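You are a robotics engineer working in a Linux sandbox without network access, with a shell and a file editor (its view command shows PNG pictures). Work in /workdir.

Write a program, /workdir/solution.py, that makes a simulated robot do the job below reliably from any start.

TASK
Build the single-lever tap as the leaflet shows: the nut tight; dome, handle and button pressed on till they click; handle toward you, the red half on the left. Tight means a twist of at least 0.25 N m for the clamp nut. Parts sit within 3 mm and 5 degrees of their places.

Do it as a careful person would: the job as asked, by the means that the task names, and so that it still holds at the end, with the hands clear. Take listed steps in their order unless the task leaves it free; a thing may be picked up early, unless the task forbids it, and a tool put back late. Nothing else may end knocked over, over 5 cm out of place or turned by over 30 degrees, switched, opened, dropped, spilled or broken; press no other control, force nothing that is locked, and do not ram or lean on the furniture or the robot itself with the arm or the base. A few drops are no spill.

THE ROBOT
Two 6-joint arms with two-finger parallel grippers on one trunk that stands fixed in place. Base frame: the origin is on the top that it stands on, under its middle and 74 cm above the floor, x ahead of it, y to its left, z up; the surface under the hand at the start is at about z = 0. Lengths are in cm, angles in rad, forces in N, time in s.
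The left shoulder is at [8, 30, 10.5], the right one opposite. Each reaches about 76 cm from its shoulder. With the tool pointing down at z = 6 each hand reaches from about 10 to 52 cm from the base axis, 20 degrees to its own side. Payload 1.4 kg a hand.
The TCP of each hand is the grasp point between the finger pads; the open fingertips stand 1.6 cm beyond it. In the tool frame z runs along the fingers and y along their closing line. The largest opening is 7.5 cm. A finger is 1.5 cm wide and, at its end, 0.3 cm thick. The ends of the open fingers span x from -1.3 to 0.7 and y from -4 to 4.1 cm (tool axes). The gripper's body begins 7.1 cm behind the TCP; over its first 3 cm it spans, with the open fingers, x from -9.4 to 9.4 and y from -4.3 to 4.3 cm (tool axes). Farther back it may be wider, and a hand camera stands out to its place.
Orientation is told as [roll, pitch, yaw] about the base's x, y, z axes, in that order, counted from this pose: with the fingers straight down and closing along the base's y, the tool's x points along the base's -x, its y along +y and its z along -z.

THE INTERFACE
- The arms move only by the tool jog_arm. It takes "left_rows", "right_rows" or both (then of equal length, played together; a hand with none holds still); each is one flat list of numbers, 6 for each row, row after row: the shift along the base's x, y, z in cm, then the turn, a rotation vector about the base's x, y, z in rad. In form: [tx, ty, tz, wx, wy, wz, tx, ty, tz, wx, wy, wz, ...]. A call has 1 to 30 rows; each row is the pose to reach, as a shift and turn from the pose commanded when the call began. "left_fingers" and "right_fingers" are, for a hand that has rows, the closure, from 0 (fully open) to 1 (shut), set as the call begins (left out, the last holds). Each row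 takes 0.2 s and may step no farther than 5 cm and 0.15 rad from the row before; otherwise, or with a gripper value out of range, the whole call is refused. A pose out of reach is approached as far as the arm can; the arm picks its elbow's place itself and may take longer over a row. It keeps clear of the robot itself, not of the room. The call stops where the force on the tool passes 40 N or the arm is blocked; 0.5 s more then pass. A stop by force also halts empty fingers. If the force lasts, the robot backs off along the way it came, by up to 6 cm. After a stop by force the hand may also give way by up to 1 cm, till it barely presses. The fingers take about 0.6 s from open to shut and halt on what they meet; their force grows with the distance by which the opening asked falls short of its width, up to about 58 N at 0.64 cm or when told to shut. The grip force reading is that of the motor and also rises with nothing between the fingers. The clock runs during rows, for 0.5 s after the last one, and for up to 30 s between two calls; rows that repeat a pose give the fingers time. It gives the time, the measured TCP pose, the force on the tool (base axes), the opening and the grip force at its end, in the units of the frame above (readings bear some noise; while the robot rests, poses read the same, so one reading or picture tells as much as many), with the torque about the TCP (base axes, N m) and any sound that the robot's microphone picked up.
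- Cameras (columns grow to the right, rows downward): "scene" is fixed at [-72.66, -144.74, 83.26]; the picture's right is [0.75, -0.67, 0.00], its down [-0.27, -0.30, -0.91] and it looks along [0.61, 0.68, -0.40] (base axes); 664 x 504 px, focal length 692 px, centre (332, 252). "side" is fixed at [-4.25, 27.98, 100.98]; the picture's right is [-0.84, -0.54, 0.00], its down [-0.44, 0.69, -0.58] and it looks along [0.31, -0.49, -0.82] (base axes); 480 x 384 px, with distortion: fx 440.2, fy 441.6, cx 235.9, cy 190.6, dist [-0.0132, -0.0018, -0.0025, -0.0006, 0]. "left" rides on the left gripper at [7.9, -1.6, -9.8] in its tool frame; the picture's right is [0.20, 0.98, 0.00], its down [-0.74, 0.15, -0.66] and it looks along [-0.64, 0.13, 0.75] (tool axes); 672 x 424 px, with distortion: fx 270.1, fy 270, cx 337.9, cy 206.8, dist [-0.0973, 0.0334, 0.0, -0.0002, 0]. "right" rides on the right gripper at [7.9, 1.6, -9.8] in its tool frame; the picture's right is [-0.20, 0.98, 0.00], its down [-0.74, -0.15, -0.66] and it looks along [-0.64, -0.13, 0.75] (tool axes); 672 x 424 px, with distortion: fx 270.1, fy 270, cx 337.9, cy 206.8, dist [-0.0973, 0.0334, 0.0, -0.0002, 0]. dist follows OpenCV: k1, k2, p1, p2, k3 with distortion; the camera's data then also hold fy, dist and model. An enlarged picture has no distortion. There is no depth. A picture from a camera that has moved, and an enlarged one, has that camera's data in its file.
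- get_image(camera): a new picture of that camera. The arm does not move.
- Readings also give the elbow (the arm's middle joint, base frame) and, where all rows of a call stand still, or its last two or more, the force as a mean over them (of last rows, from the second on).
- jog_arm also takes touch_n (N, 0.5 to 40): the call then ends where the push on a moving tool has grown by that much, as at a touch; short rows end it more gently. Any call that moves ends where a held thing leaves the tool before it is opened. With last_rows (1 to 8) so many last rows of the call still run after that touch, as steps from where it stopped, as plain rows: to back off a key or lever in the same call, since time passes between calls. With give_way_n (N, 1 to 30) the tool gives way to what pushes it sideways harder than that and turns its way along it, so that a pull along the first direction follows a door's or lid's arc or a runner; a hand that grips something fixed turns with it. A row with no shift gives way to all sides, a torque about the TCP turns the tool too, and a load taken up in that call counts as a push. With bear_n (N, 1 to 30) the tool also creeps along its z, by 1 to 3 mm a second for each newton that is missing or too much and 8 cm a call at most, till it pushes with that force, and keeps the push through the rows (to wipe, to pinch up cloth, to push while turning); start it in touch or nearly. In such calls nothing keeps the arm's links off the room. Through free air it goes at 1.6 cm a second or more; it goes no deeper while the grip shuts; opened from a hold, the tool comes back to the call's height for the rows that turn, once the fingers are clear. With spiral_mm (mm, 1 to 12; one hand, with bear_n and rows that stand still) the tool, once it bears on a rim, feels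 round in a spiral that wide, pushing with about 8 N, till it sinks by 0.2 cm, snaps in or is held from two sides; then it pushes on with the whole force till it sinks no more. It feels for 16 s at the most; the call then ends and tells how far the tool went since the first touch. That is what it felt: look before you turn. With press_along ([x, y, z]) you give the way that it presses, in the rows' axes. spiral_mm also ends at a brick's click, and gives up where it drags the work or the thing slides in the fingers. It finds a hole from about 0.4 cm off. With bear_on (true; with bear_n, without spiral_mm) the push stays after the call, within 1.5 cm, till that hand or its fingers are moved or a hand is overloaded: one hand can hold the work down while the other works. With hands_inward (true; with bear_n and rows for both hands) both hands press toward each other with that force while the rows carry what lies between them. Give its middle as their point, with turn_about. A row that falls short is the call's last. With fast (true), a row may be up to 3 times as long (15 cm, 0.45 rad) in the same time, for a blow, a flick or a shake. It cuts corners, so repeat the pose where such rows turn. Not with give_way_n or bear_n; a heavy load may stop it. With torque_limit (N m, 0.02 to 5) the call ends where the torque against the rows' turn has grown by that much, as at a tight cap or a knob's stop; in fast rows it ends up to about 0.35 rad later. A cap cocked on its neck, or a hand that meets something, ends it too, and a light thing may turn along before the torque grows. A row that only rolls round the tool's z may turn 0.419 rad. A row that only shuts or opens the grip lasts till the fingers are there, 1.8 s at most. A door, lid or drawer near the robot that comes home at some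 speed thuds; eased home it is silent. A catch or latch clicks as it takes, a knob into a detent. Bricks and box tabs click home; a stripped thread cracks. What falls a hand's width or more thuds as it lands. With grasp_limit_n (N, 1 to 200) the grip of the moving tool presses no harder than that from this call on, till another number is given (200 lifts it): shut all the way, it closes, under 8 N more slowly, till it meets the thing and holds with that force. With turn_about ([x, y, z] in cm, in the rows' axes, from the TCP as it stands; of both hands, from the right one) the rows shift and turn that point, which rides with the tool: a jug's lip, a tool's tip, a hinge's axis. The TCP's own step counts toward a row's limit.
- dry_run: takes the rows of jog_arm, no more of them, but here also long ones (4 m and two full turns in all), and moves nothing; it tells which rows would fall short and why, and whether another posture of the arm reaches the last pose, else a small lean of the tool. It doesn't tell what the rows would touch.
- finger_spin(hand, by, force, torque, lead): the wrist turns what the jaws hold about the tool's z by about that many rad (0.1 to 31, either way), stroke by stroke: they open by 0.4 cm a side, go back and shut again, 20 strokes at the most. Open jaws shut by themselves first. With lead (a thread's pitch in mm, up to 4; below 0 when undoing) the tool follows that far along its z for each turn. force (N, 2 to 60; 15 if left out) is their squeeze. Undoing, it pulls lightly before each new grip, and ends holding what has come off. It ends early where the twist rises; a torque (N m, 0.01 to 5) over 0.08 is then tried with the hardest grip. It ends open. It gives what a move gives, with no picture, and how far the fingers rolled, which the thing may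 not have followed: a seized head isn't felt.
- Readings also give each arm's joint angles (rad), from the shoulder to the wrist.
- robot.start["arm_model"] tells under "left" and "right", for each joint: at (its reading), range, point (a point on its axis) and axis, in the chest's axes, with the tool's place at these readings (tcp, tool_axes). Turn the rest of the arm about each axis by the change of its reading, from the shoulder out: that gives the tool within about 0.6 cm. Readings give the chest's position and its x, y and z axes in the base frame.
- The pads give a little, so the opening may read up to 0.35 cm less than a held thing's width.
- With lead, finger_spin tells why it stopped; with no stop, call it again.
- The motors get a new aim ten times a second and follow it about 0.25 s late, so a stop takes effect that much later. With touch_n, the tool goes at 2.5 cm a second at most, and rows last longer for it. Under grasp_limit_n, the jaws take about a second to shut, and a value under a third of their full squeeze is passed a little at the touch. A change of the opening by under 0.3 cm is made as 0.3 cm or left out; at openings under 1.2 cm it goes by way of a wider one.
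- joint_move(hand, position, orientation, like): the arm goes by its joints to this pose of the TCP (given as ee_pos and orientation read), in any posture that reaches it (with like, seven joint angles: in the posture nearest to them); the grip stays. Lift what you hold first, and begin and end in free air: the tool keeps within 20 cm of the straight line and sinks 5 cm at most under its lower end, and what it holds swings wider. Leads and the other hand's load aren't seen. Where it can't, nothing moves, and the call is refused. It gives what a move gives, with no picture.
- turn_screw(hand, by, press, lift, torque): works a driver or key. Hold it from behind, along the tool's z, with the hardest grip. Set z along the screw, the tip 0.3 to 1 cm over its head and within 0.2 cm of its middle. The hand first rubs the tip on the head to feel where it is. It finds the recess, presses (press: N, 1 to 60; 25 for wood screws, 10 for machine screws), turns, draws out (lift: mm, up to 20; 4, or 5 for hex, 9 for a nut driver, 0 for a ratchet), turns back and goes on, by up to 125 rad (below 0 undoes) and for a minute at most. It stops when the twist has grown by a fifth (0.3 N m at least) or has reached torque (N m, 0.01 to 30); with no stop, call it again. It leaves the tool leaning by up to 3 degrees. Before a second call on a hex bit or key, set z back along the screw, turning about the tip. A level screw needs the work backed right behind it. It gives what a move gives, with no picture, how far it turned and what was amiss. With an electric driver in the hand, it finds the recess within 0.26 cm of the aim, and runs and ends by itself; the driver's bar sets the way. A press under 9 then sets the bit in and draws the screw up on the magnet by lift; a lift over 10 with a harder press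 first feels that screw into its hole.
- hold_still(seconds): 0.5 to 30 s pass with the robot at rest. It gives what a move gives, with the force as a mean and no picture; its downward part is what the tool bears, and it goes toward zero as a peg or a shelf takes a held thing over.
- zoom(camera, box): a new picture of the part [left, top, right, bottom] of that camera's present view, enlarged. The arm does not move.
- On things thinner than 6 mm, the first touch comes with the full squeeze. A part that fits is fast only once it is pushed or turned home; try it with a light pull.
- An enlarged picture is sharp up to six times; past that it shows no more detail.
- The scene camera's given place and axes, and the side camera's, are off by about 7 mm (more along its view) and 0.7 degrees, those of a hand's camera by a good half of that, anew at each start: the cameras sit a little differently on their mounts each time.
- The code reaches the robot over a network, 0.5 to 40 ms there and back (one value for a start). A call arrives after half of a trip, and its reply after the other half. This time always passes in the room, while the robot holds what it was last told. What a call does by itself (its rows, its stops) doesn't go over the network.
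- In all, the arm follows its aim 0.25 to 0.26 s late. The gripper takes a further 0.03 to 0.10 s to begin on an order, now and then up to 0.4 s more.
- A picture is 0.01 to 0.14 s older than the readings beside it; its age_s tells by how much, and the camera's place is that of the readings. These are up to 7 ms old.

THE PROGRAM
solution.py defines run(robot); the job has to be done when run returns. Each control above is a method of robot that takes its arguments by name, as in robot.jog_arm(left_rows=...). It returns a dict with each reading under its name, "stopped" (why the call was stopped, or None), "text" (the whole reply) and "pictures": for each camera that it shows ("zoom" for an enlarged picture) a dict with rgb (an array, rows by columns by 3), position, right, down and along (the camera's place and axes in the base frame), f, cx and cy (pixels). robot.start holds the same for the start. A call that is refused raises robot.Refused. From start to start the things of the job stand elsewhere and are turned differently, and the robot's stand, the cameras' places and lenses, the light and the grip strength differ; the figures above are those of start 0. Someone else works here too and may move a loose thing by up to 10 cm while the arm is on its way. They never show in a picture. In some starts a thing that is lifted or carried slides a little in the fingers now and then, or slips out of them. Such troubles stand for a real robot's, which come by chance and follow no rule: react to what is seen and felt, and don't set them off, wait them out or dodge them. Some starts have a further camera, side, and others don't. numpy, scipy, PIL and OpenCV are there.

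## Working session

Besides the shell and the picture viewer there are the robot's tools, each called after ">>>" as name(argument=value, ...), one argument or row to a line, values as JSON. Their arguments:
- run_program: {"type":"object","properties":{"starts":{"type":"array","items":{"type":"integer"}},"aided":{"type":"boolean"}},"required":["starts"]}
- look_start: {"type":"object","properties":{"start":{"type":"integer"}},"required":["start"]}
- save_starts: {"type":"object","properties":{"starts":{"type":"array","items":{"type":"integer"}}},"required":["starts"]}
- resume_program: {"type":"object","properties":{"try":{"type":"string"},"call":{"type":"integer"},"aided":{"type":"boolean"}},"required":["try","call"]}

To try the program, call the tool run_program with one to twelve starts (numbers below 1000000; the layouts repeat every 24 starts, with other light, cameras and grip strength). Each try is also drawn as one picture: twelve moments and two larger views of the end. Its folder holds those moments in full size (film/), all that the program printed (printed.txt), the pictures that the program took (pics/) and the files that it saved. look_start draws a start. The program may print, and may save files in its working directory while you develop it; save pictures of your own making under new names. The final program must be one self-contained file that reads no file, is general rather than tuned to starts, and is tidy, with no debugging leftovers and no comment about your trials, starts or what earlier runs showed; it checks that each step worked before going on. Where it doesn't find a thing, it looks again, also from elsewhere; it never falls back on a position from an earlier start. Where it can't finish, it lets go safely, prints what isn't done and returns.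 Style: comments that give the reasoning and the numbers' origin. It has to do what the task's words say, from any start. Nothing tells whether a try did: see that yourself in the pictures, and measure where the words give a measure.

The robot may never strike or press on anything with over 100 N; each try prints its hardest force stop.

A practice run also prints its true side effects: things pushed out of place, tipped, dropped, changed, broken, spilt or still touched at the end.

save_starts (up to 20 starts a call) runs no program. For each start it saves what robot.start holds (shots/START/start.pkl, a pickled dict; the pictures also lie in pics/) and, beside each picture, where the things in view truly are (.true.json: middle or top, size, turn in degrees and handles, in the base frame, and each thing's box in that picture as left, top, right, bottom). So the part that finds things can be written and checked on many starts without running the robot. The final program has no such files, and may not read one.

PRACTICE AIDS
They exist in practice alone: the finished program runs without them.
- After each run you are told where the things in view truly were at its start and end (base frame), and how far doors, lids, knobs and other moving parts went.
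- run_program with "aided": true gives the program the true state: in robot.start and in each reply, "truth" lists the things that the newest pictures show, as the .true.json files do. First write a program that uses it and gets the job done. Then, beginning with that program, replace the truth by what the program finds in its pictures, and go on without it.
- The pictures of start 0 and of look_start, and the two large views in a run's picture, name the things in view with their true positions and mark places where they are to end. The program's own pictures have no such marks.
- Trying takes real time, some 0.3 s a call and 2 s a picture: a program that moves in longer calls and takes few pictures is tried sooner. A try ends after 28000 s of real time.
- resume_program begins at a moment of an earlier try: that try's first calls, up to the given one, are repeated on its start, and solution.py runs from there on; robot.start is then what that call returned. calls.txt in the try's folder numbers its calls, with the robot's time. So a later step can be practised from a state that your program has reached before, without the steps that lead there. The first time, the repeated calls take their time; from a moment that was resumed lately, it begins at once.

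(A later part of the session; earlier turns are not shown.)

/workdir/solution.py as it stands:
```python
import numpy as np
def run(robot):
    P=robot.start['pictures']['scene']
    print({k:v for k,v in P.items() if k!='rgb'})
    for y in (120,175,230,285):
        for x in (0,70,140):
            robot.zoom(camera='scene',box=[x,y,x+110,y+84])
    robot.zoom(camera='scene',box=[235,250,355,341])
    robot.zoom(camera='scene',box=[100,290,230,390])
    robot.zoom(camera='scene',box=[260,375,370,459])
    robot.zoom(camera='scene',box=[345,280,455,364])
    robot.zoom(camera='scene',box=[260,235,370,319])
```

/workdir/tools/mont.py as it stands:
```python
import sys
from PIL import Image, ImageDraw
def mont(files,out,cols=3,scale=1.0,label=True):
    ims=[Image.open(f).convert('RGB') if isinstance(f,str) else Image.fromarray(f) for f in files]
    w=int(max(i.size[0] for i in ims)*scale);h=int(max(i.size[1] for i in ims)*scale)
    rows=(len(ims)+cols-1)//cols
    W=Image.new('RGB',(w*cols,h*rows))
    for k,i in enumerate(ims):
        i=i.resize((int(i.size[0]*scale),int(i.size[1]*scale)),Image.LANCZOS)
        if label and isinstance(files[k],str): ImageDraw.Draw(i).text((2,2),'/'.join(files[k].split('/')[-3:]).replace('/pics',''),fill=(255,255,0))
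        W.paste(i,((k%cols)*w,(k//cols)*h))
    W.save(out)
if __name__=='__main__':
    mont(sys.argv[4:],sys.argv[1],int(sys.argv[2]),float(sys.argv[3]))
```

View /tmp/m.png

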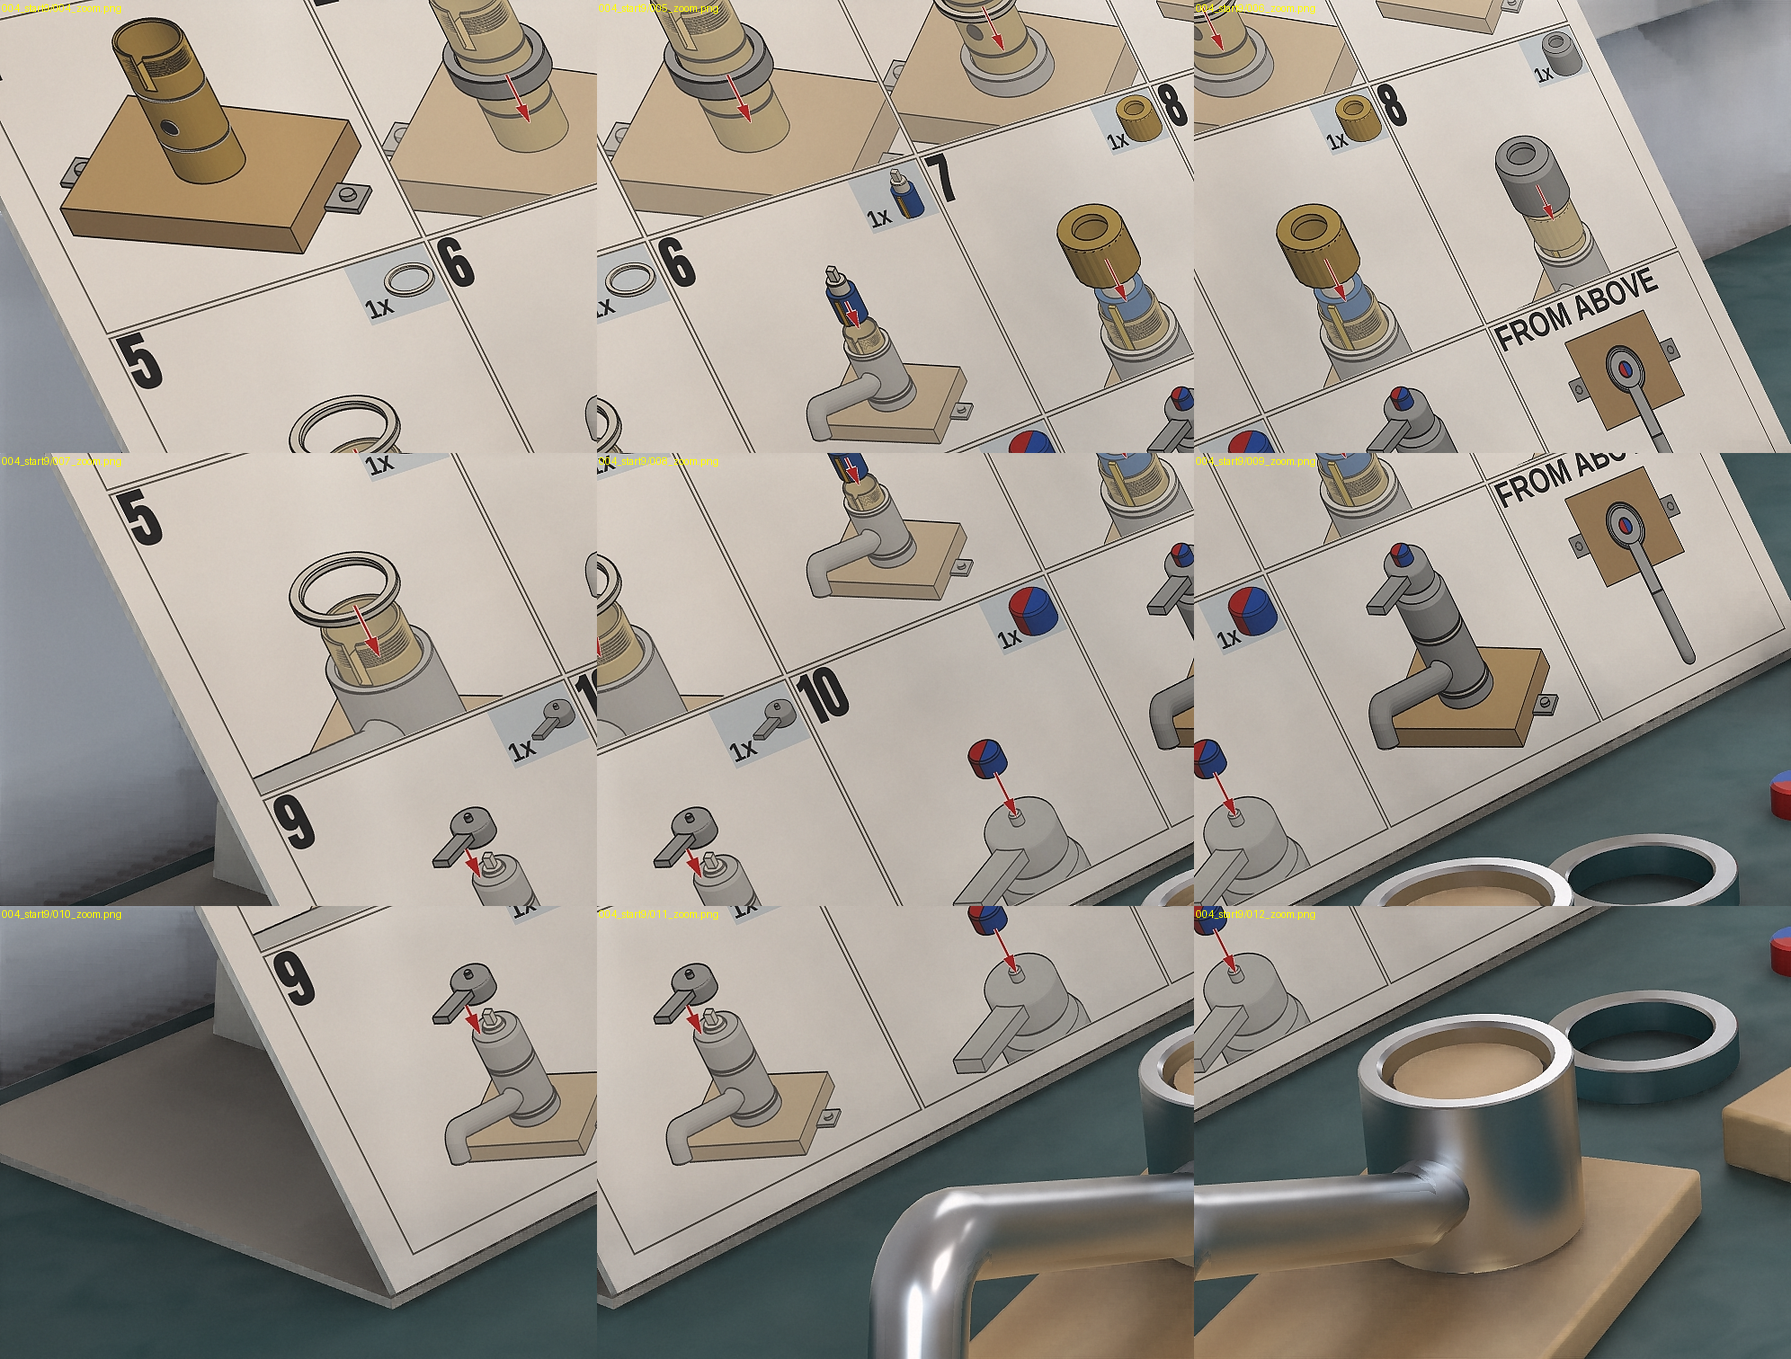

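View /tmp/m2.png

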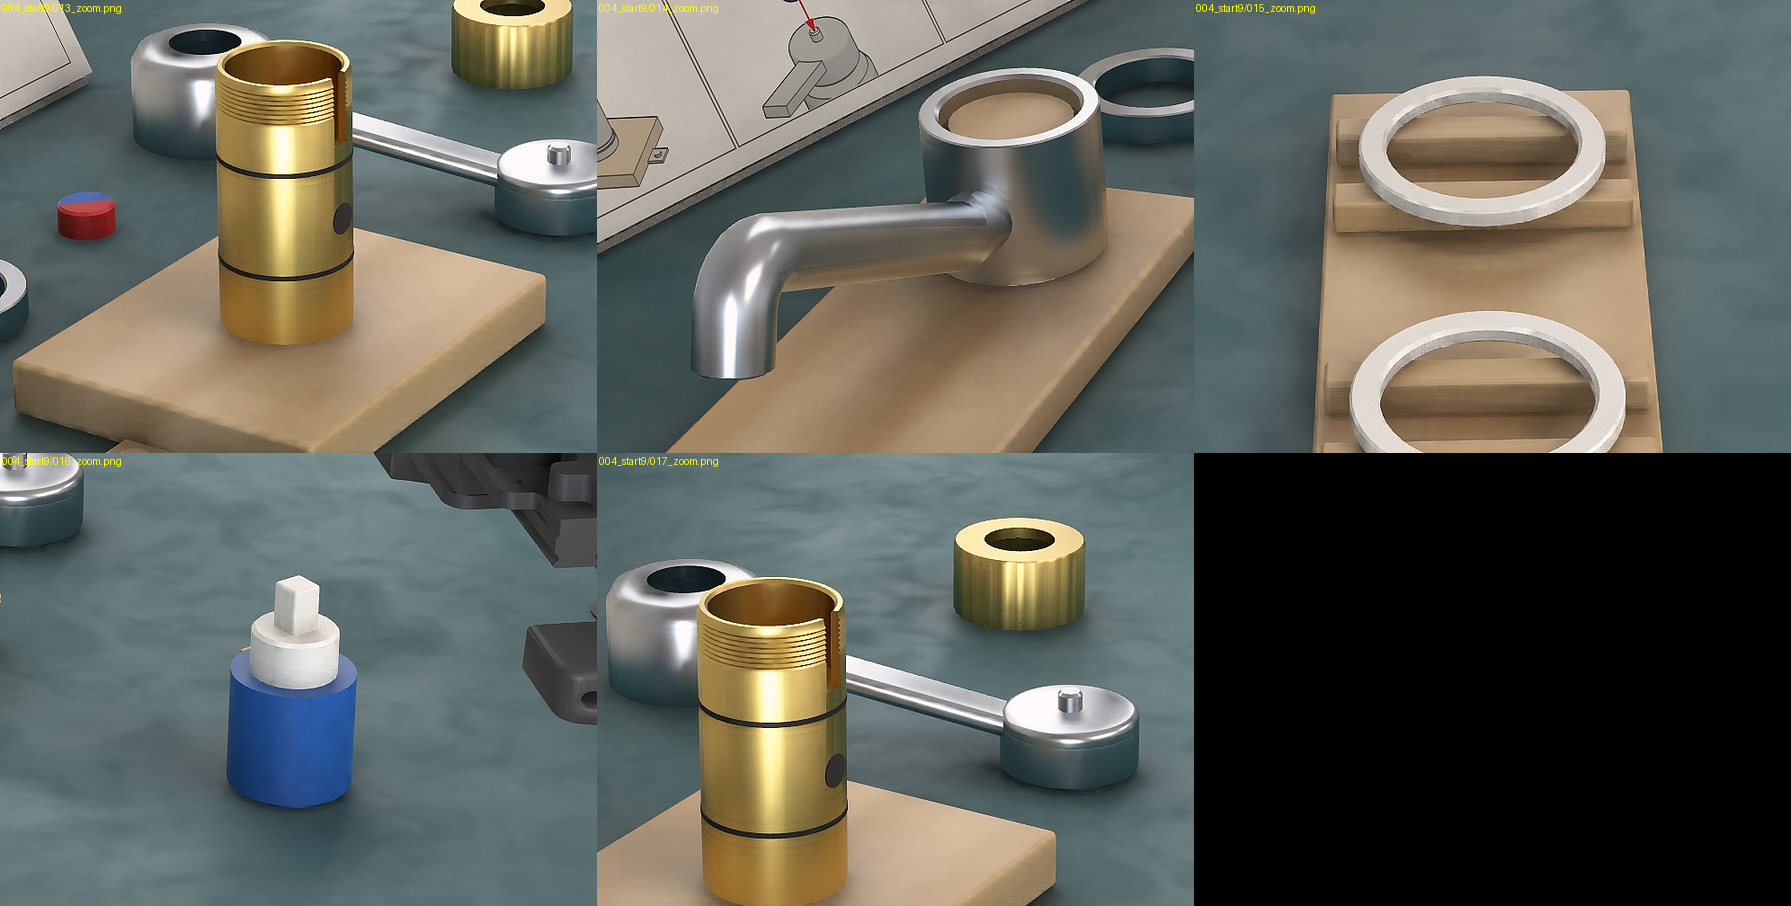

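```bash
cd /workdir; mkdir -p src exp
cat > src/a_geom.py <<'E'
import math

import cv2
import numpy as np
from scipy.spatial.transform import Rotation

UP = np.array([0.0, 0.0, 1.0])
# Tool axes with the fingers straight down, as the robot's description gives them.
TOOL_DOWN = np.diag([-1.0, 1.0, -1.0])


# ---------------------------------------------------------------- rigid poses
def rot(v):
    return Rotation.from_rotvec(v).as_matrix()


def rotvec(R):
    return Rotation.from_matrix(R).as_rotvec()


def pose(R=None, p=(0, 0, 0)):
    T = np.eye(4)
    if R is not None:
        T[:3, :3] = R
    T[:3, 3] = p
    return T


def flat_pose(x, y, z=0.0, yaw=0.0):
    return pose(rot([0, 0, yaw]), (x, y, z))


def inv(T):
    return pose(T[:3, :3].T, -T[:3, :3].T @ T[:3, 3])


def apply(T, P):
    return np.asarray(P, float) @ T[:3, :3].T + T[:3, 3]


def shifted(T, d):
    return pose(T[:3, :3], T[:3, 3] + d)


def unit(v):
    v = np.asarray(v, float)
    return v / (np.linalg.norm(v, axis=-1, keepdims=True) + 1e-12)


def norm(v):
    return float(np.linalg.norm(v))


def wrap(a):
    return (a + math.pi) % (2 * math.pi) - math.pi


def yaw_of(T):
    return math.atan2(T[1, 0] - T[0, 1], T[0, 0] + T[1, 1])


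def tool_pose(p, yaw=0.0, lean=0.0):
    """Fingers down, then leant by `lean` so that they point along the heading `yaw`."""
    return pose(rot([0, 0, yaw]) @ rot([0, -lean, 0]) @ TOOL_DOWN, p)


def blend(A, B, t):
    w = rotvec(B[:3, :3] @ A[:3, :3].T)
    return pose(rot(w * t) @ A[:3, :3], A[:3, 3] + t * (B[:3, 3] - A[:3, 3]))


# ----------------------------------------------------------------- kinematics
class Kinematics:
    """Closed-form kinematics of one arm, with lengths taken from robot.start["arm_model"].

    Joints: base turn, shoulder, elbow, wrist pitch, wrist swing, roll. The last two axes
    meet in a point that stays in the arm's upright plane, which gives the closed form.
    """
    JOINTS = [0, 1, 3, 4, 5, 6]

    def __init__(self, model, chest):
        at = np.array(model["at"])[self.JOINTS]
        pts = np.array(model["point"])[self.JOINTS] + chest
        axes = unit(np.array(model["axis"])[self.JOINTS])
        self.at, self.points, self.axes = at, pts, axes
        self.limits = np.array(model["range"])[self.JOINTS]
        tool = np.array(model["tool_axes"]).T
        self.home = pose(Rotation.from_matrix(tool).as_matrix(), np.array(model["tcp"]) + chest)
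        self.base = pts[0, :2]
        self.sign = float(np.sign(axes[0, 2]))
        self.shoulder = np.array([norm(pts[1, :2] - self.base), pts[1, 2]])
        self.upper, self.fore = norm(pts[2] - pts[1]), norm(pts[3] - pts[2])
        fore = pts[3] - pts[2]
        self.fore_bend = at[1] + at[2] - math.atan2(norm(fore[:2]), fore[2])
        wrist = pts[5] + axes[5] * ((pts[4] - pts[5]) @ axes[5])
        self.link = norm(wrist - pts[3])
        self.wrist_in_tool = apply(inv(self.home), wrist)

    def frames(self, q):
        T, out = np.eye(4), []
        for axis, point, turn in zip(self.axes, self.points, np.asarray(q) - self.at):
            R = rot(axis * turn)
            T = T @ pose(R, point - R @ point)
            out.append(T)
        return out

    def forward(self, q):
        return self.frames(q)[-1] @ self.home

    def inverse(self, T):
        """Elbow-up joint angles for poses (..., 4, 4), and their least distance from a limit."""
        R, s = T[..., :3, :3], self.sign
        w = T[..., :3, 3] + R @ self.wrist_in_tool
        d = w[..., :2] - self.base
        heading = np.arctan2(d[..., 1], d[..., 0])
        out = np.stack([np.cos(heading), np.sin(heading), 0 * heading], -1)
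        side = np.stack([-np.sin(heading), np.cos(heading), 0 * heading], -1)
        z = R[..., :, 2]
        swing = np.arcsin(np.clip((z * side).sum(-1), -1, 1))
        pitch = np.arctan2((z * out).sum(-1), z[..., 2]) % (2 * math.pi)
        r = np.hypot(d[..., 0], d[..., 1]) - self.link * np.sin(pitch) - self.shoulder[0]
        h = w[..., 2] - self.link * np.cos(pitch) - self.shoulder[1]
        c = (r * r + h * h - self.upper ** 2 - self.fore ** 2) / (2 * self.upper * self.fore)
        bend = np.arccos(np.clip(c, -1, 1))
        q1 = np.arctan2(r, h) - np.arctan2(self.fore * np.sin(bend), self.upper + self.fore * np.cos(bend))
        q2 = bend + self.fore_bend
        x0 = np.cos(pitch)[..., None] * out - np.sin(pitch)[..., None] * UP
        roll = np.arctan2((R[..., :, 0] * np.cross(z, x0)).sum(-1), (R[..., :, 0] * x0).sum(-1))
        q = np.stack([s * heading, q1, q2, pitch - q1 - q2, math.pi / 2 - s * swing, s * roll], -1)
        margin = np.minimum(q - self.limits[:, 0], self.limits[:, 1] - q).min(-1)
        # A stretched elbow is a limit too: there the tool can't be moved outward.
        return q, np.minimum(margin, np.where(c < 1, bend - 0.3, 0.7 - c))
E
cat > tools/build.py <<'E'
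import sys,glob
parts=sorted(glob.glob('/workdir/src/*.py'))
if len(sys.argv)>1:
    parts=[p for p in parts if not p.endswith('z_run.py')]+sys.argv[1:]
open('/workdir/solution.py','w').write('\n\n'.join(open(p).read().rstrip('\n')+'\n' for p in parts))
E
cat > tools/lib.py <<'E'
import glob,json,pickle,sys,os,time
for _p in sorted(glob.glob('/workdir/src/*.py')):
    exec(compile(open(_p).read(),_p,'exec'))
sys.path.insert(0,'/workdir/tools')
from mont import mont
from PIL import Image
np.set_printoptions(precision=3,suppress=True,linewidth=170)
def load_start(s): return pickle.load(open(f'/workdir/shots/{s}/start.pkl','rb'))
def load_truth(s):
    T={}
    for f in glob.glob(f'/workdir/shots/{s}/pics/*.true.json'):
        for t in json.load(open(f))['things']: T[(t['name'],tuple(t['centre']))]=t
    return list(T.values())
def load_pic(f):
    d=json.load(open(f[:-4]+'.json')); d['rgb']=np.array(Image.open(f).convert('RGB')); return d
E
cat > /tmp/t.py <<'E'
exec(open('/workdir/tools/lib.py').read())
for s in (0,9):
  d=load_start(s)
  for h in ('left','right'):
    K=Kinematics(d['arm_model'][h],np.array(d['chest position']))
    print(K.upper,K.fore,K.fore_bend,K.link,K.wrist_in_tool,K.shoulder,K.base)
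    rng=np.random.default_rng(0);e=0
    for i in range(200):
        q=np.array([0,0.5,1.5,0.7,1.57,0])+rng.uniform(-1,1,6)*[1.5,.5,.7,.7,.8,1.9]
        q2,m=K.inverse(K.forward(q)); e=np.maximum(e,abs(q2-q))
    print(e)
for s in range(24):
    print(s,[(round(t['centre'][0]),round(t['centre'][1]),t['name'].split()[-1][:4],round(math.hypot(t['centre'][0]-6,t['centre'][1]-30)),round(math.hypot(t['centre'][0]-6,t['centre'][1]+30))) [2:] for t in load_truth(s) if 'board' not in t['name'] and 'leaf' not in t['name']].__repr__().replace("'",'').replace(', ',' '))
E
python3 /tmp/t.py
```

```text
26.40323654402998 25.226420673571585 0.24019146719047813 7.396467950233743 [ -4.41    0.002 -16.627] [ 2.   10.51] [ 6.01 29.99]
[0. 0. 0. 0. 0. 0.]
26.399142031513072 25.226450404287952 0.2401297646785947 7.394798320647988 [ -4.398  -0.008 -16.629] [ 2.   10.51] [  6.01 -30.01]
[0.    0.    0.001 0.    0.    0.   ]
26.398672315099482 25.220463913259007 0.24040460624582338 7.401587536837286 [ -4.401   0.003 -16.633] [ 2.002 10.49 ] [ 6. 30.]
[0.    0.    0.001 0.    0.    0.   ]
26.40099619332573 25.231347566073442 0.2403749914305937 7.404057670158777 [ -4.406   0.006 -16.63 ] [ 2.   10.49] [  6. -30.]
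[0.    0.    0.001 0.    0.    0.   ]
0 [(ring 59 23) (ring 28 37) (spou 45 62) (ring 35 28) (cart 95 55) (nut 68 18) (cove 96 40) (hand 79 26) (butt 73 36)]
1 [(ring 18 55) (ring 25 80) (spou 43 69) (ring 17 71) (cart 66 42) (nut 53 53) (cove 34 30) (hand 49 41) (butt 41 61)]
2 [(ring 19 66) (ring 50 93) (spou 59 89) (ring 43 84) (cart 46 32) (nut 39 50) (cove 20 49) (hand 45 68) (butt 36 34)]
3 [(ring 28 70) (ring 55 94) (spou 59 89) (ring 47 85) (cart 41 59) (nut 37 27) (cove 21 61) (hand 30 41) (butt 22 42)]
4 [(ring 35 74) (ring 48 95) (spou 35 72) (ring 40 86) (cart 44 66) (nut 22 45) (cove 37 35) (hand 41 54) (butt 33 48)]
5 [(ring 42 29) (ring 14 54) (spou 50 84) (ring 19 45) (cart 73 32) (nut 58 28) (cove 64 40) (hand 49 55) (butt 52 29)]
6 [(ring 22 70) (ring 39 92) (spou 31 88) (ring 32 83) (cart 30 32) (nut 23 53) (cove 47 31) (hand 42 66) (butt 51 42)]
7 [(ring 46 15) (ring 34 27) (spou 60 18) (ring 41 25) (cart 73 45) (nut 81 37) (cove 102 65) (hand 97 49) (butt 72 36)]
8 [(ring 47 68) (ring 39 87) (spou 60 85) (ring 32 78) (cart 32 41) (nut 40 58) (cove 19 45) (hand 33 69) (butt 39 26)]
9 [(ring 44 59) (ring 42 90) (spou 50 79) (ring 36 82) (cart 16 61) (nut 38 31) (cove 42 42) (hand 30 44) (butt 42 51)]
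10 [(ring 24 42) (ring 25 54) (spou 43 73) (ring 30 46) (cart 64 17) (nut 81 48) (cove 68 29) (hand 59 42) (butt 50 27)]
11 [(ring 28 60) (ring 27 43) (spou 45 55) (ring 34 35) (cart 45 26) (nut 52 15) (cove 82 34) (hand 69 30) (butt 64 19)]
12 [(ring 38 51) (ring 53 91) (spou 28 64) (ring 45 83) (cart 45 58) (nut 36 33) (cove 37 23) (hand 18 47) (butt 28 33)]
13 [(ring 33 39) (ring 24 68) (spou 43 76) (ring 28 61) (cart 39 30) (nut 58 28) (cove 47 25) (hand 63 38) (butt 69 29)]
14 [(ring 49 20) (ring 14 50) (spou 35 66) (ring 19 41) (cart 69 19) (nut 60 42) (cove 66 32) (hand 84 49) (butt 84 41)]
15 [(ring 40 37) (ring 19 44) (spou 41 73) (ring 28 36) (cart 56 21) (nut 65 47) (cove 64 29) (hand 69 13) (butt 86 28)]
16 [(ring 44 29) (ring 15 49) (spou 37 78) (ring 24 43) (cart 81 49) (nut 53 25) (cove 66 19) (hand 65 36) (butt 72 21)]
17 [(ring 46 71) (ring 46 87) (spou 23 63) (ring 38 78) (cart 31 45) (nut 18 47) (cove 41 19) (hand 38 53) (butt 36 26)]
18 [(ring 60 40) (ring 69 76) (spou 44 51) (ring 61 68) (cart 42 34) (nut 55 30) (cove 30 40) (hand 51 21) (butt 19 48)]
19 [(ring 21 61) (ring 30 82) (spou 21 44) (ring 21 74) (cart 36 31) (nut 53 46) (cove 68 52) (hand 41 61) (butt 43 34)]
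20 [(ring 18 61) (ring 44 89) (spou 54 84) (ring 36 81) (cart 33 33) (nut 17 52) (cove 20 40) (hand 37 40) (butt 29 43)]
21 [(ring 26 46) (ring 17 68) (spou 46 56) (ring 14 59) (cart 25 54) (nut 74 49) (cove 62 37) (hand 46 74) (butt 20 51)]
22 [(ring 39 74) (ring 37 83) (spou 60 91) (ring 28 76) (cart 41 19) (nut 15 55) (cove 23 42) (hand 30 47) (butt 39 22)]
23 [(ring 44 30) (ring 13 58) (spou 37 68) (ring 21 52) (cart 66 33) (nut 66 41) (cove 58 25) (hand 81 46) (butt 64 48)]
```

```bash
cd /workdir; cat > exp/base0.py <<'E'
import pickle, os, time, sys
np.set_printoptions(precision=3,suppress=True,linewidth=170)
class Dev:
    def __init__(s,robot):
        s.r=robot; s.log=[]; s.n=0; s.last=robot.start
        s.K={h:Kinematics(robot.start['arm_model'][h],np.array(robot.start['chest position'])) for h in ('left','right')} if 'arm_model' in robot.start else None
        s.cmd={}
    def call(s,name,**k):
        r=getattr(s.r,name)(**k); s.n+=1
        if 'left_ee_pos' in r: s.last=r
        s.log.append((s.n,name,k,{a:b for a,b in r.items() if a!='pictures'},dict(s.last,pictures=None),{h:T.copy() for h,T in s.cmd.items()}))
        return r
    def T(s,h):
        return pose(Rotation.from_euler('xyz',s.last[h+'_orientation']).as_matrix()@TOOL_DOWN,s.last[h+'_ee_pos'])
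    def q(s,h): return np.array(s.last[h+'_joint angles'])[Kinematics.JOINTS]
    def jm(s,h,T):
        q,m=s.K[h].inverse(T)
        s.cmd[h]=T
        return s.call('joint_move',hand=h,position=T[:3,3].tolist(),orientation=Rotation.from_matrix(T[:3,:3]@TOOL_DOWN).as_euler('xyz').tolist(),like=np.insert(q,2,0).tolist())
    def rows(s,h,Ts,**k):
        C=s.cmd[h]; rows=[]
        for T in Ts: rows+=list(T[:3,3]-C[:3,3])+list(rotvec(T[:3,:3]@C[:3,:3].T))
        s.cmd[h]=Ts[-1]
        if 'fingers' in k: k[h+'_fingers']=k.pop('fingers')
        return s.call('jog_arm',**{h+'_rows':[float(x) for x in rows]},**k)
    def go(s,h,T,step=3.0,**k):
        K=s.K[h]; q0,_=K.inverse(s.cmd[h]); q1,m=K.inverse(T)
        if m<0: print('unreachable',T[:3,3],q1,m); return None
        n=1
        while True:
            Ts=[s.cmd[h]]+[K.forward(q0+(q1-q0)*i/n) for i in range(1,n)]+[T]
            if all(norm(a[:3,3]-b[:3,3])<step and norm(rotvec(a[:3,:3]@b[:3,:3].T))<0.13 for a,b in zip(Ts,Ts[1:])): break
            n+=1
        Ts=Ts[1:]
        for i in range(0,len(Ts),30): r=s.rows(h,Ts[i:i+30],**k)
        return r
    def line(s,h,T,n,**k):
        return s.rows(h,[blend(s.cmd[h],T,i/n) for i in range(1,n+1)],**k)
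    def err(s,h):
        T=s.T(h);C=s.cmd[h];F=s.K[h].forward(s.q(h))
        return 't%.1f pos %s e %s %s dq %s F %s M %s fk %s op %.2f'%(s.last['clock'],T[:3,3],T[:3,3]-C[:3,3],np.degrees(rotvec(T[:3,:3]@C[:3,:3].T)).round(1),(s.q(h)-s.K[h].inverse(C)[0]).round(3),s.last[h+'_ft_force'],s.last[h+'_wrist_torque'],(F[:3,3]-T[:3,3]).round(2),s.last[h+'_opening'])
    def save(s): pickle.dump(s.log,open('log.pkl','wb'))
E
cat > exp/e1.py <<'E'
def run(robot):
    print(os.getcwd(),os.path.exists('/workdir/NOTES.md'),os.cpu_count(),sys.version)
    D=Dev(robot); h='right'
    t0=time.time()
    print(D.jm(h,tool_pose((36,-30,16),0,0.15))['text']); print(D.err(h))
    B=np.array([38,-24.5,0])
    for (x,y,z,yaw,lean) in [(36,-25,17,0,.2),(38,-25,14,0,.2),(38,-25,14,.8,.2),(38,-25,14,-.8,.2),(36,-25,14,1.5,0),(36,-25,14,-1.5,0),(36,-25,22,0,.5),(28,-25,8,0,0),(28,-25,16,0,0),(38,-35,10,1.0,0),(34,-14,10,-.8,0),(45,-40,10,1.2,0),(22,-25,12,0,-.3),(40,-25,28,0,.6),(36,-25,17,0,.2)]:
        if z<12: D.go(h,tool_pose((x,y,14),yaw,lean))
        r=D.go(h,tool_pose((x,y,z),yaw,lean))
        if r is None: continue
        print(D.n,D.err(h),r['stopped'],time.time()-t0)
        D.call('get_image',camera=h)
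        if z<12: D.go(h,tool_pose((x,y,14),yaw,lean))
    D.save()
E
python3 tools/build.py exp/base0.py exp/e1.py
```

```text
(no output)
```

>>> run_program(
  starts=[0,24],
  aided=true,
)

```text
start 0: the program ran to its end; ended at 45 s after 37 calls; force stops 0; side effects: none; picture: runs/005_start0/film.png
truly, at the start (base frame, cm): base ring middle [28.4, -24.1, 0.6], turned -95.0 degrees; glide ring middle [18.0, 5.1, 1.8], turned -12.0 degrees; tap spout middle [48.3, 15.0, 2.0], turned 94.0 degrees; glide ring middle [16.1, -3.7, 1.8], turned -12.0 degrees; tap cartridge middle [57.5, -49.3, 3.0], turned 61.0 degrees; clamp nut middle [22.6, -35.9, 1.3], turned -31.0 degrees; dome cover middle [25.8, -64.2, 1.8], turned 6.0 degrees; tap handle middle [27.0, -46.1, 1.7], turned 131.0 degrees; red and blue button middle [41.3, -34.2, 0.5], turned -99.0 degrees; single-lever tap leaflet middle [60.0, -20.2, 13.3], turned -88.0 degrees; peg board middle [41.2, 4.9, 2.9], turned -96.0 degrees; ribbed board middle [17.0, 0.7, 0.8], turned -102.0 degrees
truly, at the end (base frame, cm): base ring middle [28.4, -24.1, 0.6], turned -95.0 degrees; glide ring middle [18.0, 5.1, 1.8], turned -12.0 degrees; tap spout middle [48.3, 15.0, 2.0], turned 94.0 degrees; glide ring middle [16.1, -3.7, 1.8], turned -12.0 degrees; tap cartridge middle [57.5, -49.3, 3.0], turned 61.0 degrees; clamp nut middle [22.6, -35.9, 1.3], turned -31.0 degrees; dome cover middle [25.8, -64.2, 1.8], turned 6.0 degrees; tap handle middle [27.0, -46.1, 1.7], turned 131.0 degrees; red and blue button middle [41.3, -34.2, 0.5], turned -99.0 degrees; single-lever tap leaflet middle [60.0, -20.2, 13.3], turned -88.0 degrees; peg board middle [41.2, 4.9, 2.9], turned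 -96.0 degrees; ribbed board middle [17.0, 0.7, 0.8], turned -102.0 degrees
1 -0.3] dq [-0.003  0.003  0.    -0.003  0.003  0.002] F [-1.5, -0.2, -1.3] M [-0.02, -0.04, -0.03] fk [-0.02 -0.02 -0.01] op 7.49 None 19.14342951774597
12 t17.7 pos [ 36.03 -25.01  13.95] e [ 0.03 -0.01 -0.05] [-0.   0.3  0.2] dq [-0.002  0.009 -0.008  0.006  0.    -0.006] F [0.7, 0.5, -0.3] M [-0.01, 0.0, 0.02] fk [ 0.01 -0.05 -0.02] op 7.49 None 26.114574670791626
14 t20.8 pos [ 35.86 -25.05  21.73] e [-0.14 -0.05 -0.27] [ 0.4  0.9 -0.2] dq [-0.006  0.005  0.002  0.008 -0.007  0.003] F [0.2, -0.5, 0.6] M [0.01, 0.05, -0.02] fk [-0.02 -0.04 -0.01] op 7.49 None 30.90772533416748
17 t23.6 pos [ 28.07 -24.9    8.14] e [0.07 0.1  0.14] [-0.1 -0.3 -0.1] dq [ 0.005 -0.001 -0.005  0.002  0.002  0.005] F [0.4, -0.8, 1.1] M [0.0, 0.05, -0.01] fk [-0.01 -0.   -0.01] op 7.49 None 34.987581729888916
20 t25.5 pos [ 28.04 -24.98  15.75] e [ 0.04  0.02 -0.25] [-0.1 -0.1 -0.1] dq [ 0.001 -0.     0.009 -0.011  0.002  0.003] F [-1.1, 0.5, -0.7] M [0.01, -0.06, -0.04] fk [ 0.04 -0.02  0.01] op 7.49 None 39.07977652549744
23 t28.6 pos [ 38.05 -35.13  10.27] e [ 0.05 -0.13  0.27] [-0.1 -0.2 -0.2] dq [-0.002  0.    -0.01   0.008  0.002  0.001] F [-1.1, 1.2, 0.5] M [-0.02, 0.1, 0.0] fk [ 0.01  0.01 -0.01] op 7.49 None 43.443421602249146
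27 t33.7 pos [ 34.04 -14.1   10.05] e [ 0.04 -0.1   0.05] [0.1 0.2 0.2] dq [-0.005  0.003 -0.005  0.005 -0.004 -0.009] F [2.1, 1.2, 1.5] M [-0.02, 0.0, -0.01] fk [ 0.01 -0.02  0.02] op 7.49 None 50.743133306503296
unreachable [ 45. -40.  14.] [-0.144  0.576  1.021  1.545  1.571 -1.344] -0.009167861979582081
30 t38.4 pos [ 44.81 -39.89  10.07] e [-0.19  0.11  0.07] [ 0.3 -0.1  0.2] dq [ 0.001 -0.012  0.014 -0.003 -0.004 -0.003] F [-3.5, 1.2, -0.7] M [-0.02, -0.02, -0.06] fk [-0.02  0.03  0.01] op 7.49 None 57.41248965263367
unreachable [ 45. -40.  14.] [-0.144  0.576  1.021  1.545  1.571 -1.344] -0.009167861979582081
32 t41.0 pos [ 22.3 -25.   11.9] e [ 0.3  0.  -0.1] [-0.3 -0.2  0.3] dq [ 0.002  0.01  -0.008 -0.005  0.005 -0.001] F [3.0, 0.0, -0.1] M [0.05, -0.04, 0.02] fk [ 0.01  0.01 -0.  ] op 7.49 None 61.1483895778656
34 t43.3 pos [ 39.84 -24.92  28.04] e [-0.16  0.08  0.04] [0.6 0.3 0.3] dq [-0.002 -0.001 -0.006  0.008 -0.011 -0.   ] F [1.9, 1.9, 0.6] M [0.0, 0.03, -0.08] fk [-0.   -0.    0.06] op 7.49 None 65.16638374328613
36 t44.9 pos [ 36.01 -25.15  17.2 ] e [ 0.01 -0.15  0.2 ] [-0.4 -0.7 -0.1] dq [ 0.001 -0.01   0.005 -0.005  0.009 -0.002] F [-0.1, -0.7, 1.3] M [-0.01, 0.0, 0.03] fk [-0.04  0.02 -0.03] op 7.49 None 67.95074081420898

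start 24: the program ran to its end; ended at 45 s after 37 calls; force stops 0; side effects: none; picture: runs/005_start24/film.png
truly, at the start (base frame, cm): base ring middle [28.4, -24.1, 0.6], turned -95.0 degrees; glide ring middle [18.0, 5.1, 1.8], turned -12.0 degrees; tap spout middle [48.3, 15.0, 2.0], turned 94.0 degrees; glide ring middle [16.1, -3.7, 1.8], turned -12.0 degrees; tap cartridge middle [57.5, -49.3, 3.0], turned 61.0 degrees; clamp nut middle [22.6, -35.9, 1.3], turned -31.0 degrees; dome cover middle [25.8, -64.2, 1.8], turned 6.0 degrees; tap handle middle [27.0, -46.1, 1.7], turned 131.0 degrees; red and blue button middle [41.3, -34.2, 0.5], turned -99.0 degrees; single-lever tap leaflet middle [60.0, -20.2, 13.3], turned -88.0 degrees; peg board middle [41.2, 4.9, 2.9], turned -96.0 degrees; ribbed board middle [17.0, 0.7, 0.8], turned -102.0 degrees
truly, at the end (base frame, cm): base ring middle [28.4, -24.1, 0.6], turned -95.0 degrees; glide ring middle [18.0, 5.1, 1.8], turned -12.0 degrees; tap spout middle [48.3, 15.0, 2.0], turned 94.0 degrees; glide ring middle [16.1, -3.7, 1.8], turned -12.0 degrees; tap cartridge middle [57.5, -49.3, 3.0], turned 61.0 degrees; clamp nut middle [22.6, -35.9, 1.3], turned -31.0 degrees; dome cover middle [25.8, -64.2, 1.8], turned 6.0 degrees; tap handle middle [27.0, -46.1, 1.7], turned 131.0 degrees; red and blue button middle [41.3, -34.2, 0.5], turned -99.0 degrees; single-lever tap leaflet middle [60.0, -20.2, 13.3], turned -88.0 degrees; peg board middle [41.2, 4.9, 2.9], turned -96.0 degrees; ribbed board middle [17.0, 0.7, 0.8], turned -102.0 degrees
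] dq [-0.003  0.002 -0.001  0.     0.003 -0.001] F [-1.7, -0.2, -2.2] M [0.01, -0.06, -0.02] fk [-0.03  0.03  0.04] op 7.50 None 19.046271324157715
12 t18.0 pos [ 36.   -24.96  13.89] e [ 0.    0.04 -0.11] [-0.   0.3  0.3] dq [ 0.001  0.006 -0.004  0.001  0.    -0.005] F [1.7, -0.3, 0.6] M [0.02, 0.02, 0.03] fk [ 0.04 -0.02  0.04] op 7.50 None 26.24421262741089
14 t21.2 pos [ 35.91 -25.05  21.88] e [-0.09 -0.05 -0.12] [ 0.2  0.5 -0.3] dq [-0.003  0.002  0.002  0.004 -0.004  0.003] F [2.1, 0.5, 2.4] M [-0.03, 0.02, -0.08] fk [-0.01 -0.   -0.03] op 7.50 None 30.97939443588257
17 t23.8 pos [ 27.99 -25.03   8.23] e [-0.01 -0.03  0.23] [-0.2 -0.4  0.1] dq [ 0.003 -0.007 -0.004  0.005  0.005  0.001] F [0.3, 0.4, 2.0] M [-0.03, 0.06, -0.01] fk [0.03 0.02 0.02] op 7.50 None 34.83919334411621
20 t25.7 pos [ 27.96 -25.11  15.92] e [-0.04 -0.11 -0.08] [-0.3 -0.3 -0. ] dq [ 0.    -0.006  0.007 -0.005  0.005  0.   ] F [-1.5, -0.2, -0.7] M [-0.03, -0.06, -0.01] fk [-0.01  0.01  0.03] op 7.50 None 38.697420835494995
23 t28.8 pos [ 37.95 -34.92  10.11] e [-0.05  0.08  0.11] [-0.2 -0.   0. ] dq [ 0.003 -0.002 -0.001  0.003  0.003  0.003] F [3.0, 0.4, 1.8] M [0.02, 0.06, 0.0] fk [-0.01 -0.04 -0.01] op 7.50 None 42.98310708999634
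27 t34.0 pos [ 33.92 -13.95  10.03] e [-0.08  0.05  0.03] [ 0.   0.3 -0.1] dq [ 0.002  0.003 -0.005  0.007 -0.002  0.004] F [1.7, 0.2, 0.9] M [0.01, 0.04, 0.03] fk [0.01 0.03 0.02] op 7.50 None 50.124696254730225
unreachable [ 45. -40.  14.] [-0.144  0.576  1.019  1.546  1.571 -1.344] -0.009988401049388473
30 t38.7 pos [ 44.96 -39.81  10.2 ] e [-0.04  0.19  0.2 ] [ 0.2 -0.2 -0. ] dq [ 0.003 -0.006  0.001  0.    -0.002  0.004] F [-3.8, 0.8, -1.7] M [-0.02, 0.01, -0.03] fk [ 0.02 -0.02 -0.  ] op 7.50 None 57.11415505409241
unreachable [ 45. -40.  14.] [-0.144  0.576  1.019  1.546  1.571 -1.344] -0.009988401049388473
32 t41.3 pos [ 22.25 -25.07  11.94] e [ 0.25 -0.07 -0.06] [-0.2 -0.1  0.2] dq [-0.001  0.009 -0.005 -0.003  0.005 -0.005] F [3.0, 0.6, 0.7] M [-0.03, 0.0, 0.02] fk [-0.03 -0.01 -0.04] op 7.50 None 60.921356439590454
34 t43.6 pos [ 39.9  -24.88  27.86] e [-0.1   0.12 -0.14] [0.4 0.4 0. ] dq [ 0.001 -0.001  0.004  0.001 -0.006  0.005] F [-3.0, 0.2, -3.0] M [0.02, -0.05, -0.02] fk [-0.    0.02  0.02] op 7.50 None 65.07936263084412
36 t45.2 pos [ 36.08 -24.99  17.23] e [0.08 0.01 0.23] [-0.3 -0.7  0.1] dq [ 0.004 -0.007 -0.001 -0.003  0.009  0.003] F [0.7, -0.5, 1.1] M [-0.01, -0.02, 0.04] fk [-0.03 -0.    0.02] op 7.50 None 67.77081966400146
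```

```bash
cd /workdir; ls runs/* | tail -30
```

```text
film.png
pics
printed.txt
solution.py

runs/004_start9:
calls.txt
film
film.png
pics
printed.txt
solution.py

runs/005_start0:
calls.txt
film
film.png
log.pkl
pics
printed.txt
solution.py

runs/005_start24:
calls.txt
film
film.png
log.pkl
pics
printed.txt
solution.py
```

```bash
cd /workdir; head -c 2500 runs/005_start0/printed.txt; python3 tools/mont.py /tmp/m.png 3 0.9 runs/005_start0/pics/0{03,05,07,09,11,13,15,18,21,24,28,31,33,35,37}_right.png; ls runs/005_start0/pics
```

```text
/workdir/runs/005_start0 True 2 3.13.15 (main, Aug  5 2026, 12:25:43) [GCC 15.3.0]
clock: 1.0
left_ee_pos: [39.85, 29.58, 11.23]
left_orientation: [-0.007, 0.014, -0.002]
left_ft_force: [0.0, 0.0, 0.7]
left_wrist_torque: [0.03, 0.03, 0.0]
left_opening: 7.49
left_grasp_force: 0.1
left_joint angles: [0.009, 0.447, 0.0, 1.33, 1.379, 1.564, 0.007]
left_elbow: [19.4, 29.91, 34.29]
right_ee_pos: [36.0, -29.9, 16.05]
right_orientation: [0.004, -0.15, 0.0]
right_ft_force: [3.0, 0.5, 1.1]
right_wrist_torque: [0.01, 0.02, -0.02]
right_opening: 7.49
right_grasp_force: 0.1
right_joint angles: [0.002, 0.145, 0.0, 1.511, 1.333, 1.567, 0.002]
right_elbow: [11.79, -30.01, 36.59]
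chest position: [0.01, -0.01, 10.51]
chest axes: [[1.0, 0.0, 0.0], [0.0, 1.0, 0.0], [0.0, 0.0, 1.0]]
t1.0 pos [ 36.   -29.9   16.05] e [0.   0.1  0.05] [ 0.2 -0.   0. ] dq [ 0.002  0.    -0.005  0.002 -0.004  0.002] F [3.0, 0.5, 1.1] M [0.01, 0.02, -0.02] fk [0.05 0.03 0.06] op 7.49
2 t1.9 pos [ 35.86 -24.87  16.76] e [-0.14  0.13 -0.24] [0.2 0.7 0.2] dq [ 0.002  0.007  0.001  0.005 -0.007 -0.002] F [1.0, 0.2, 0.0] M [0.05, 0.0, 0.06] fk [0.01 0.02 0.03] op 7.49 None 2.02642560005188
4 t2.9 pos [ 37.98 -24.78  14.18] e [-0.02  0.22  0.18] [0.3 0.1 0.1] dq [ 0.004  0.001 -0.009  0.008 -0.006  0.003] F [0.1, -0.2, 0.4] M [0.04, 0.04, -0.02] fk [-0.   -0.01  0.01] op 7.49 None 5.474792957305908
6 t4.8 pos [ 38.04 -25.25  14.03] e [ 0.04 -0.25  0.03] [-0.1 -0.  -0.4] dq [-0.005  0.002 -0.003  0.003  0.002 -0.001] F [-3.0, 0.4, -1.1] M [-0.01, -0.08, -0.05] fk [-0.01  0.04 -0.01] op 7.49 None 8.557938575744629
8 t8.0 pos [ 38.06 -24.8   13.98] e [ 0.06  0.2  -0.02] [ 0.2 -0.2  0.5] dq [ 0.004  0.     0.    -0.006 -0.005 -0.005] F [2.6, 1.0, 1.1] M [-0.01, 0.01, 0.02] fk [0.04 0.   0.02] op 7.49 None 12.98711895942688
10 t12.3 pos [ 36.1  -25.09  13.94] e [ 0.1  -0.09 -0.06] [-0.2 -0.1 -0.3] dq [-0.003  0.003  0.    -0.003  0.003  0.002] F [-1.5, -0.2, -1.3] M [-0.02, -0.04, -0.03] fk [-0.02 -0.02 -0.01] op 7.49 None 19.14342951774597
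12 t17.7 pos [ 36.03 -25.01  13.95] e [ 0.03 -0.01 -0.05] [-0.   0.3  0.2] dq [-0.002  0.009 -0.008  0.006  0.    -0.006] F [0.7, 0.5, -0.3] M [-0.01, 0.0, 0.02] fk [ 0.01 -0.05 -0.02] op 7.49 None 26.114574670791626
14 t20.8 pos [ 35.86 -25.05  21.73] e [-0.14 -0.05 -0.27] [ 0.4  0.9 -0.2] dq [-0.006  0.005  0.002  0.008 -0.007  0.003] F [0.2, -0.5, 0.6] M [0.01, 0.05, -0.02] fk [-0.02 -0.04 -0.01] op 7.49 None 30.90772533416748
17 t23.6 pos [ 28.07 -24.9    8.14] e [0.07000_left.json
000_left.png
000_right.json
000_right.png
000_scene.json
000_scene.png
000_side.json
000_side.png
003_right.json
003_right.png
005_right.json
005_right.png
007_right.json
007_right.png
010_right.json
010_right.png
012_right.json
012_right.png
015_right.json
015_right.png
017_right.json
017_right.png
021_right.json
021_right.png
024_right.json
024_right.png
027_right.json
027_right.png
032_right.json
032_right.png
036_right.json
036_right.png
039_right.json
039_right.png
041_right.json
041_right.png
043_right.json
043_right.pngTraceback (most recent call last):
  File "/workdir/tools/mont.py", line 14, in <module>
    mont(sys.argv[4:],sys.argv[1],int(sys.argv[2]),float(sys.argv[3]))
    ~~~~^^^^^^^^^^^^^^^^^^^^^^^^^^^^^^^^^^^^^^^^^^^^^^^^^^^^^^^^^^^^^^
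  File "/workdir/tools/mont.py", line 4, in mont
    ims=[Image.open(f).convert('RGB') if isinstance(f,str) else Image.fromarray(f) for f in files]
         ~~~~~~~~~~^^^
    fp = builtins.open(filename, "rb")
FileNotFoundError: [Errno 2] No such file or directory: 'runs/005_start0/pics/009_right.png'
```

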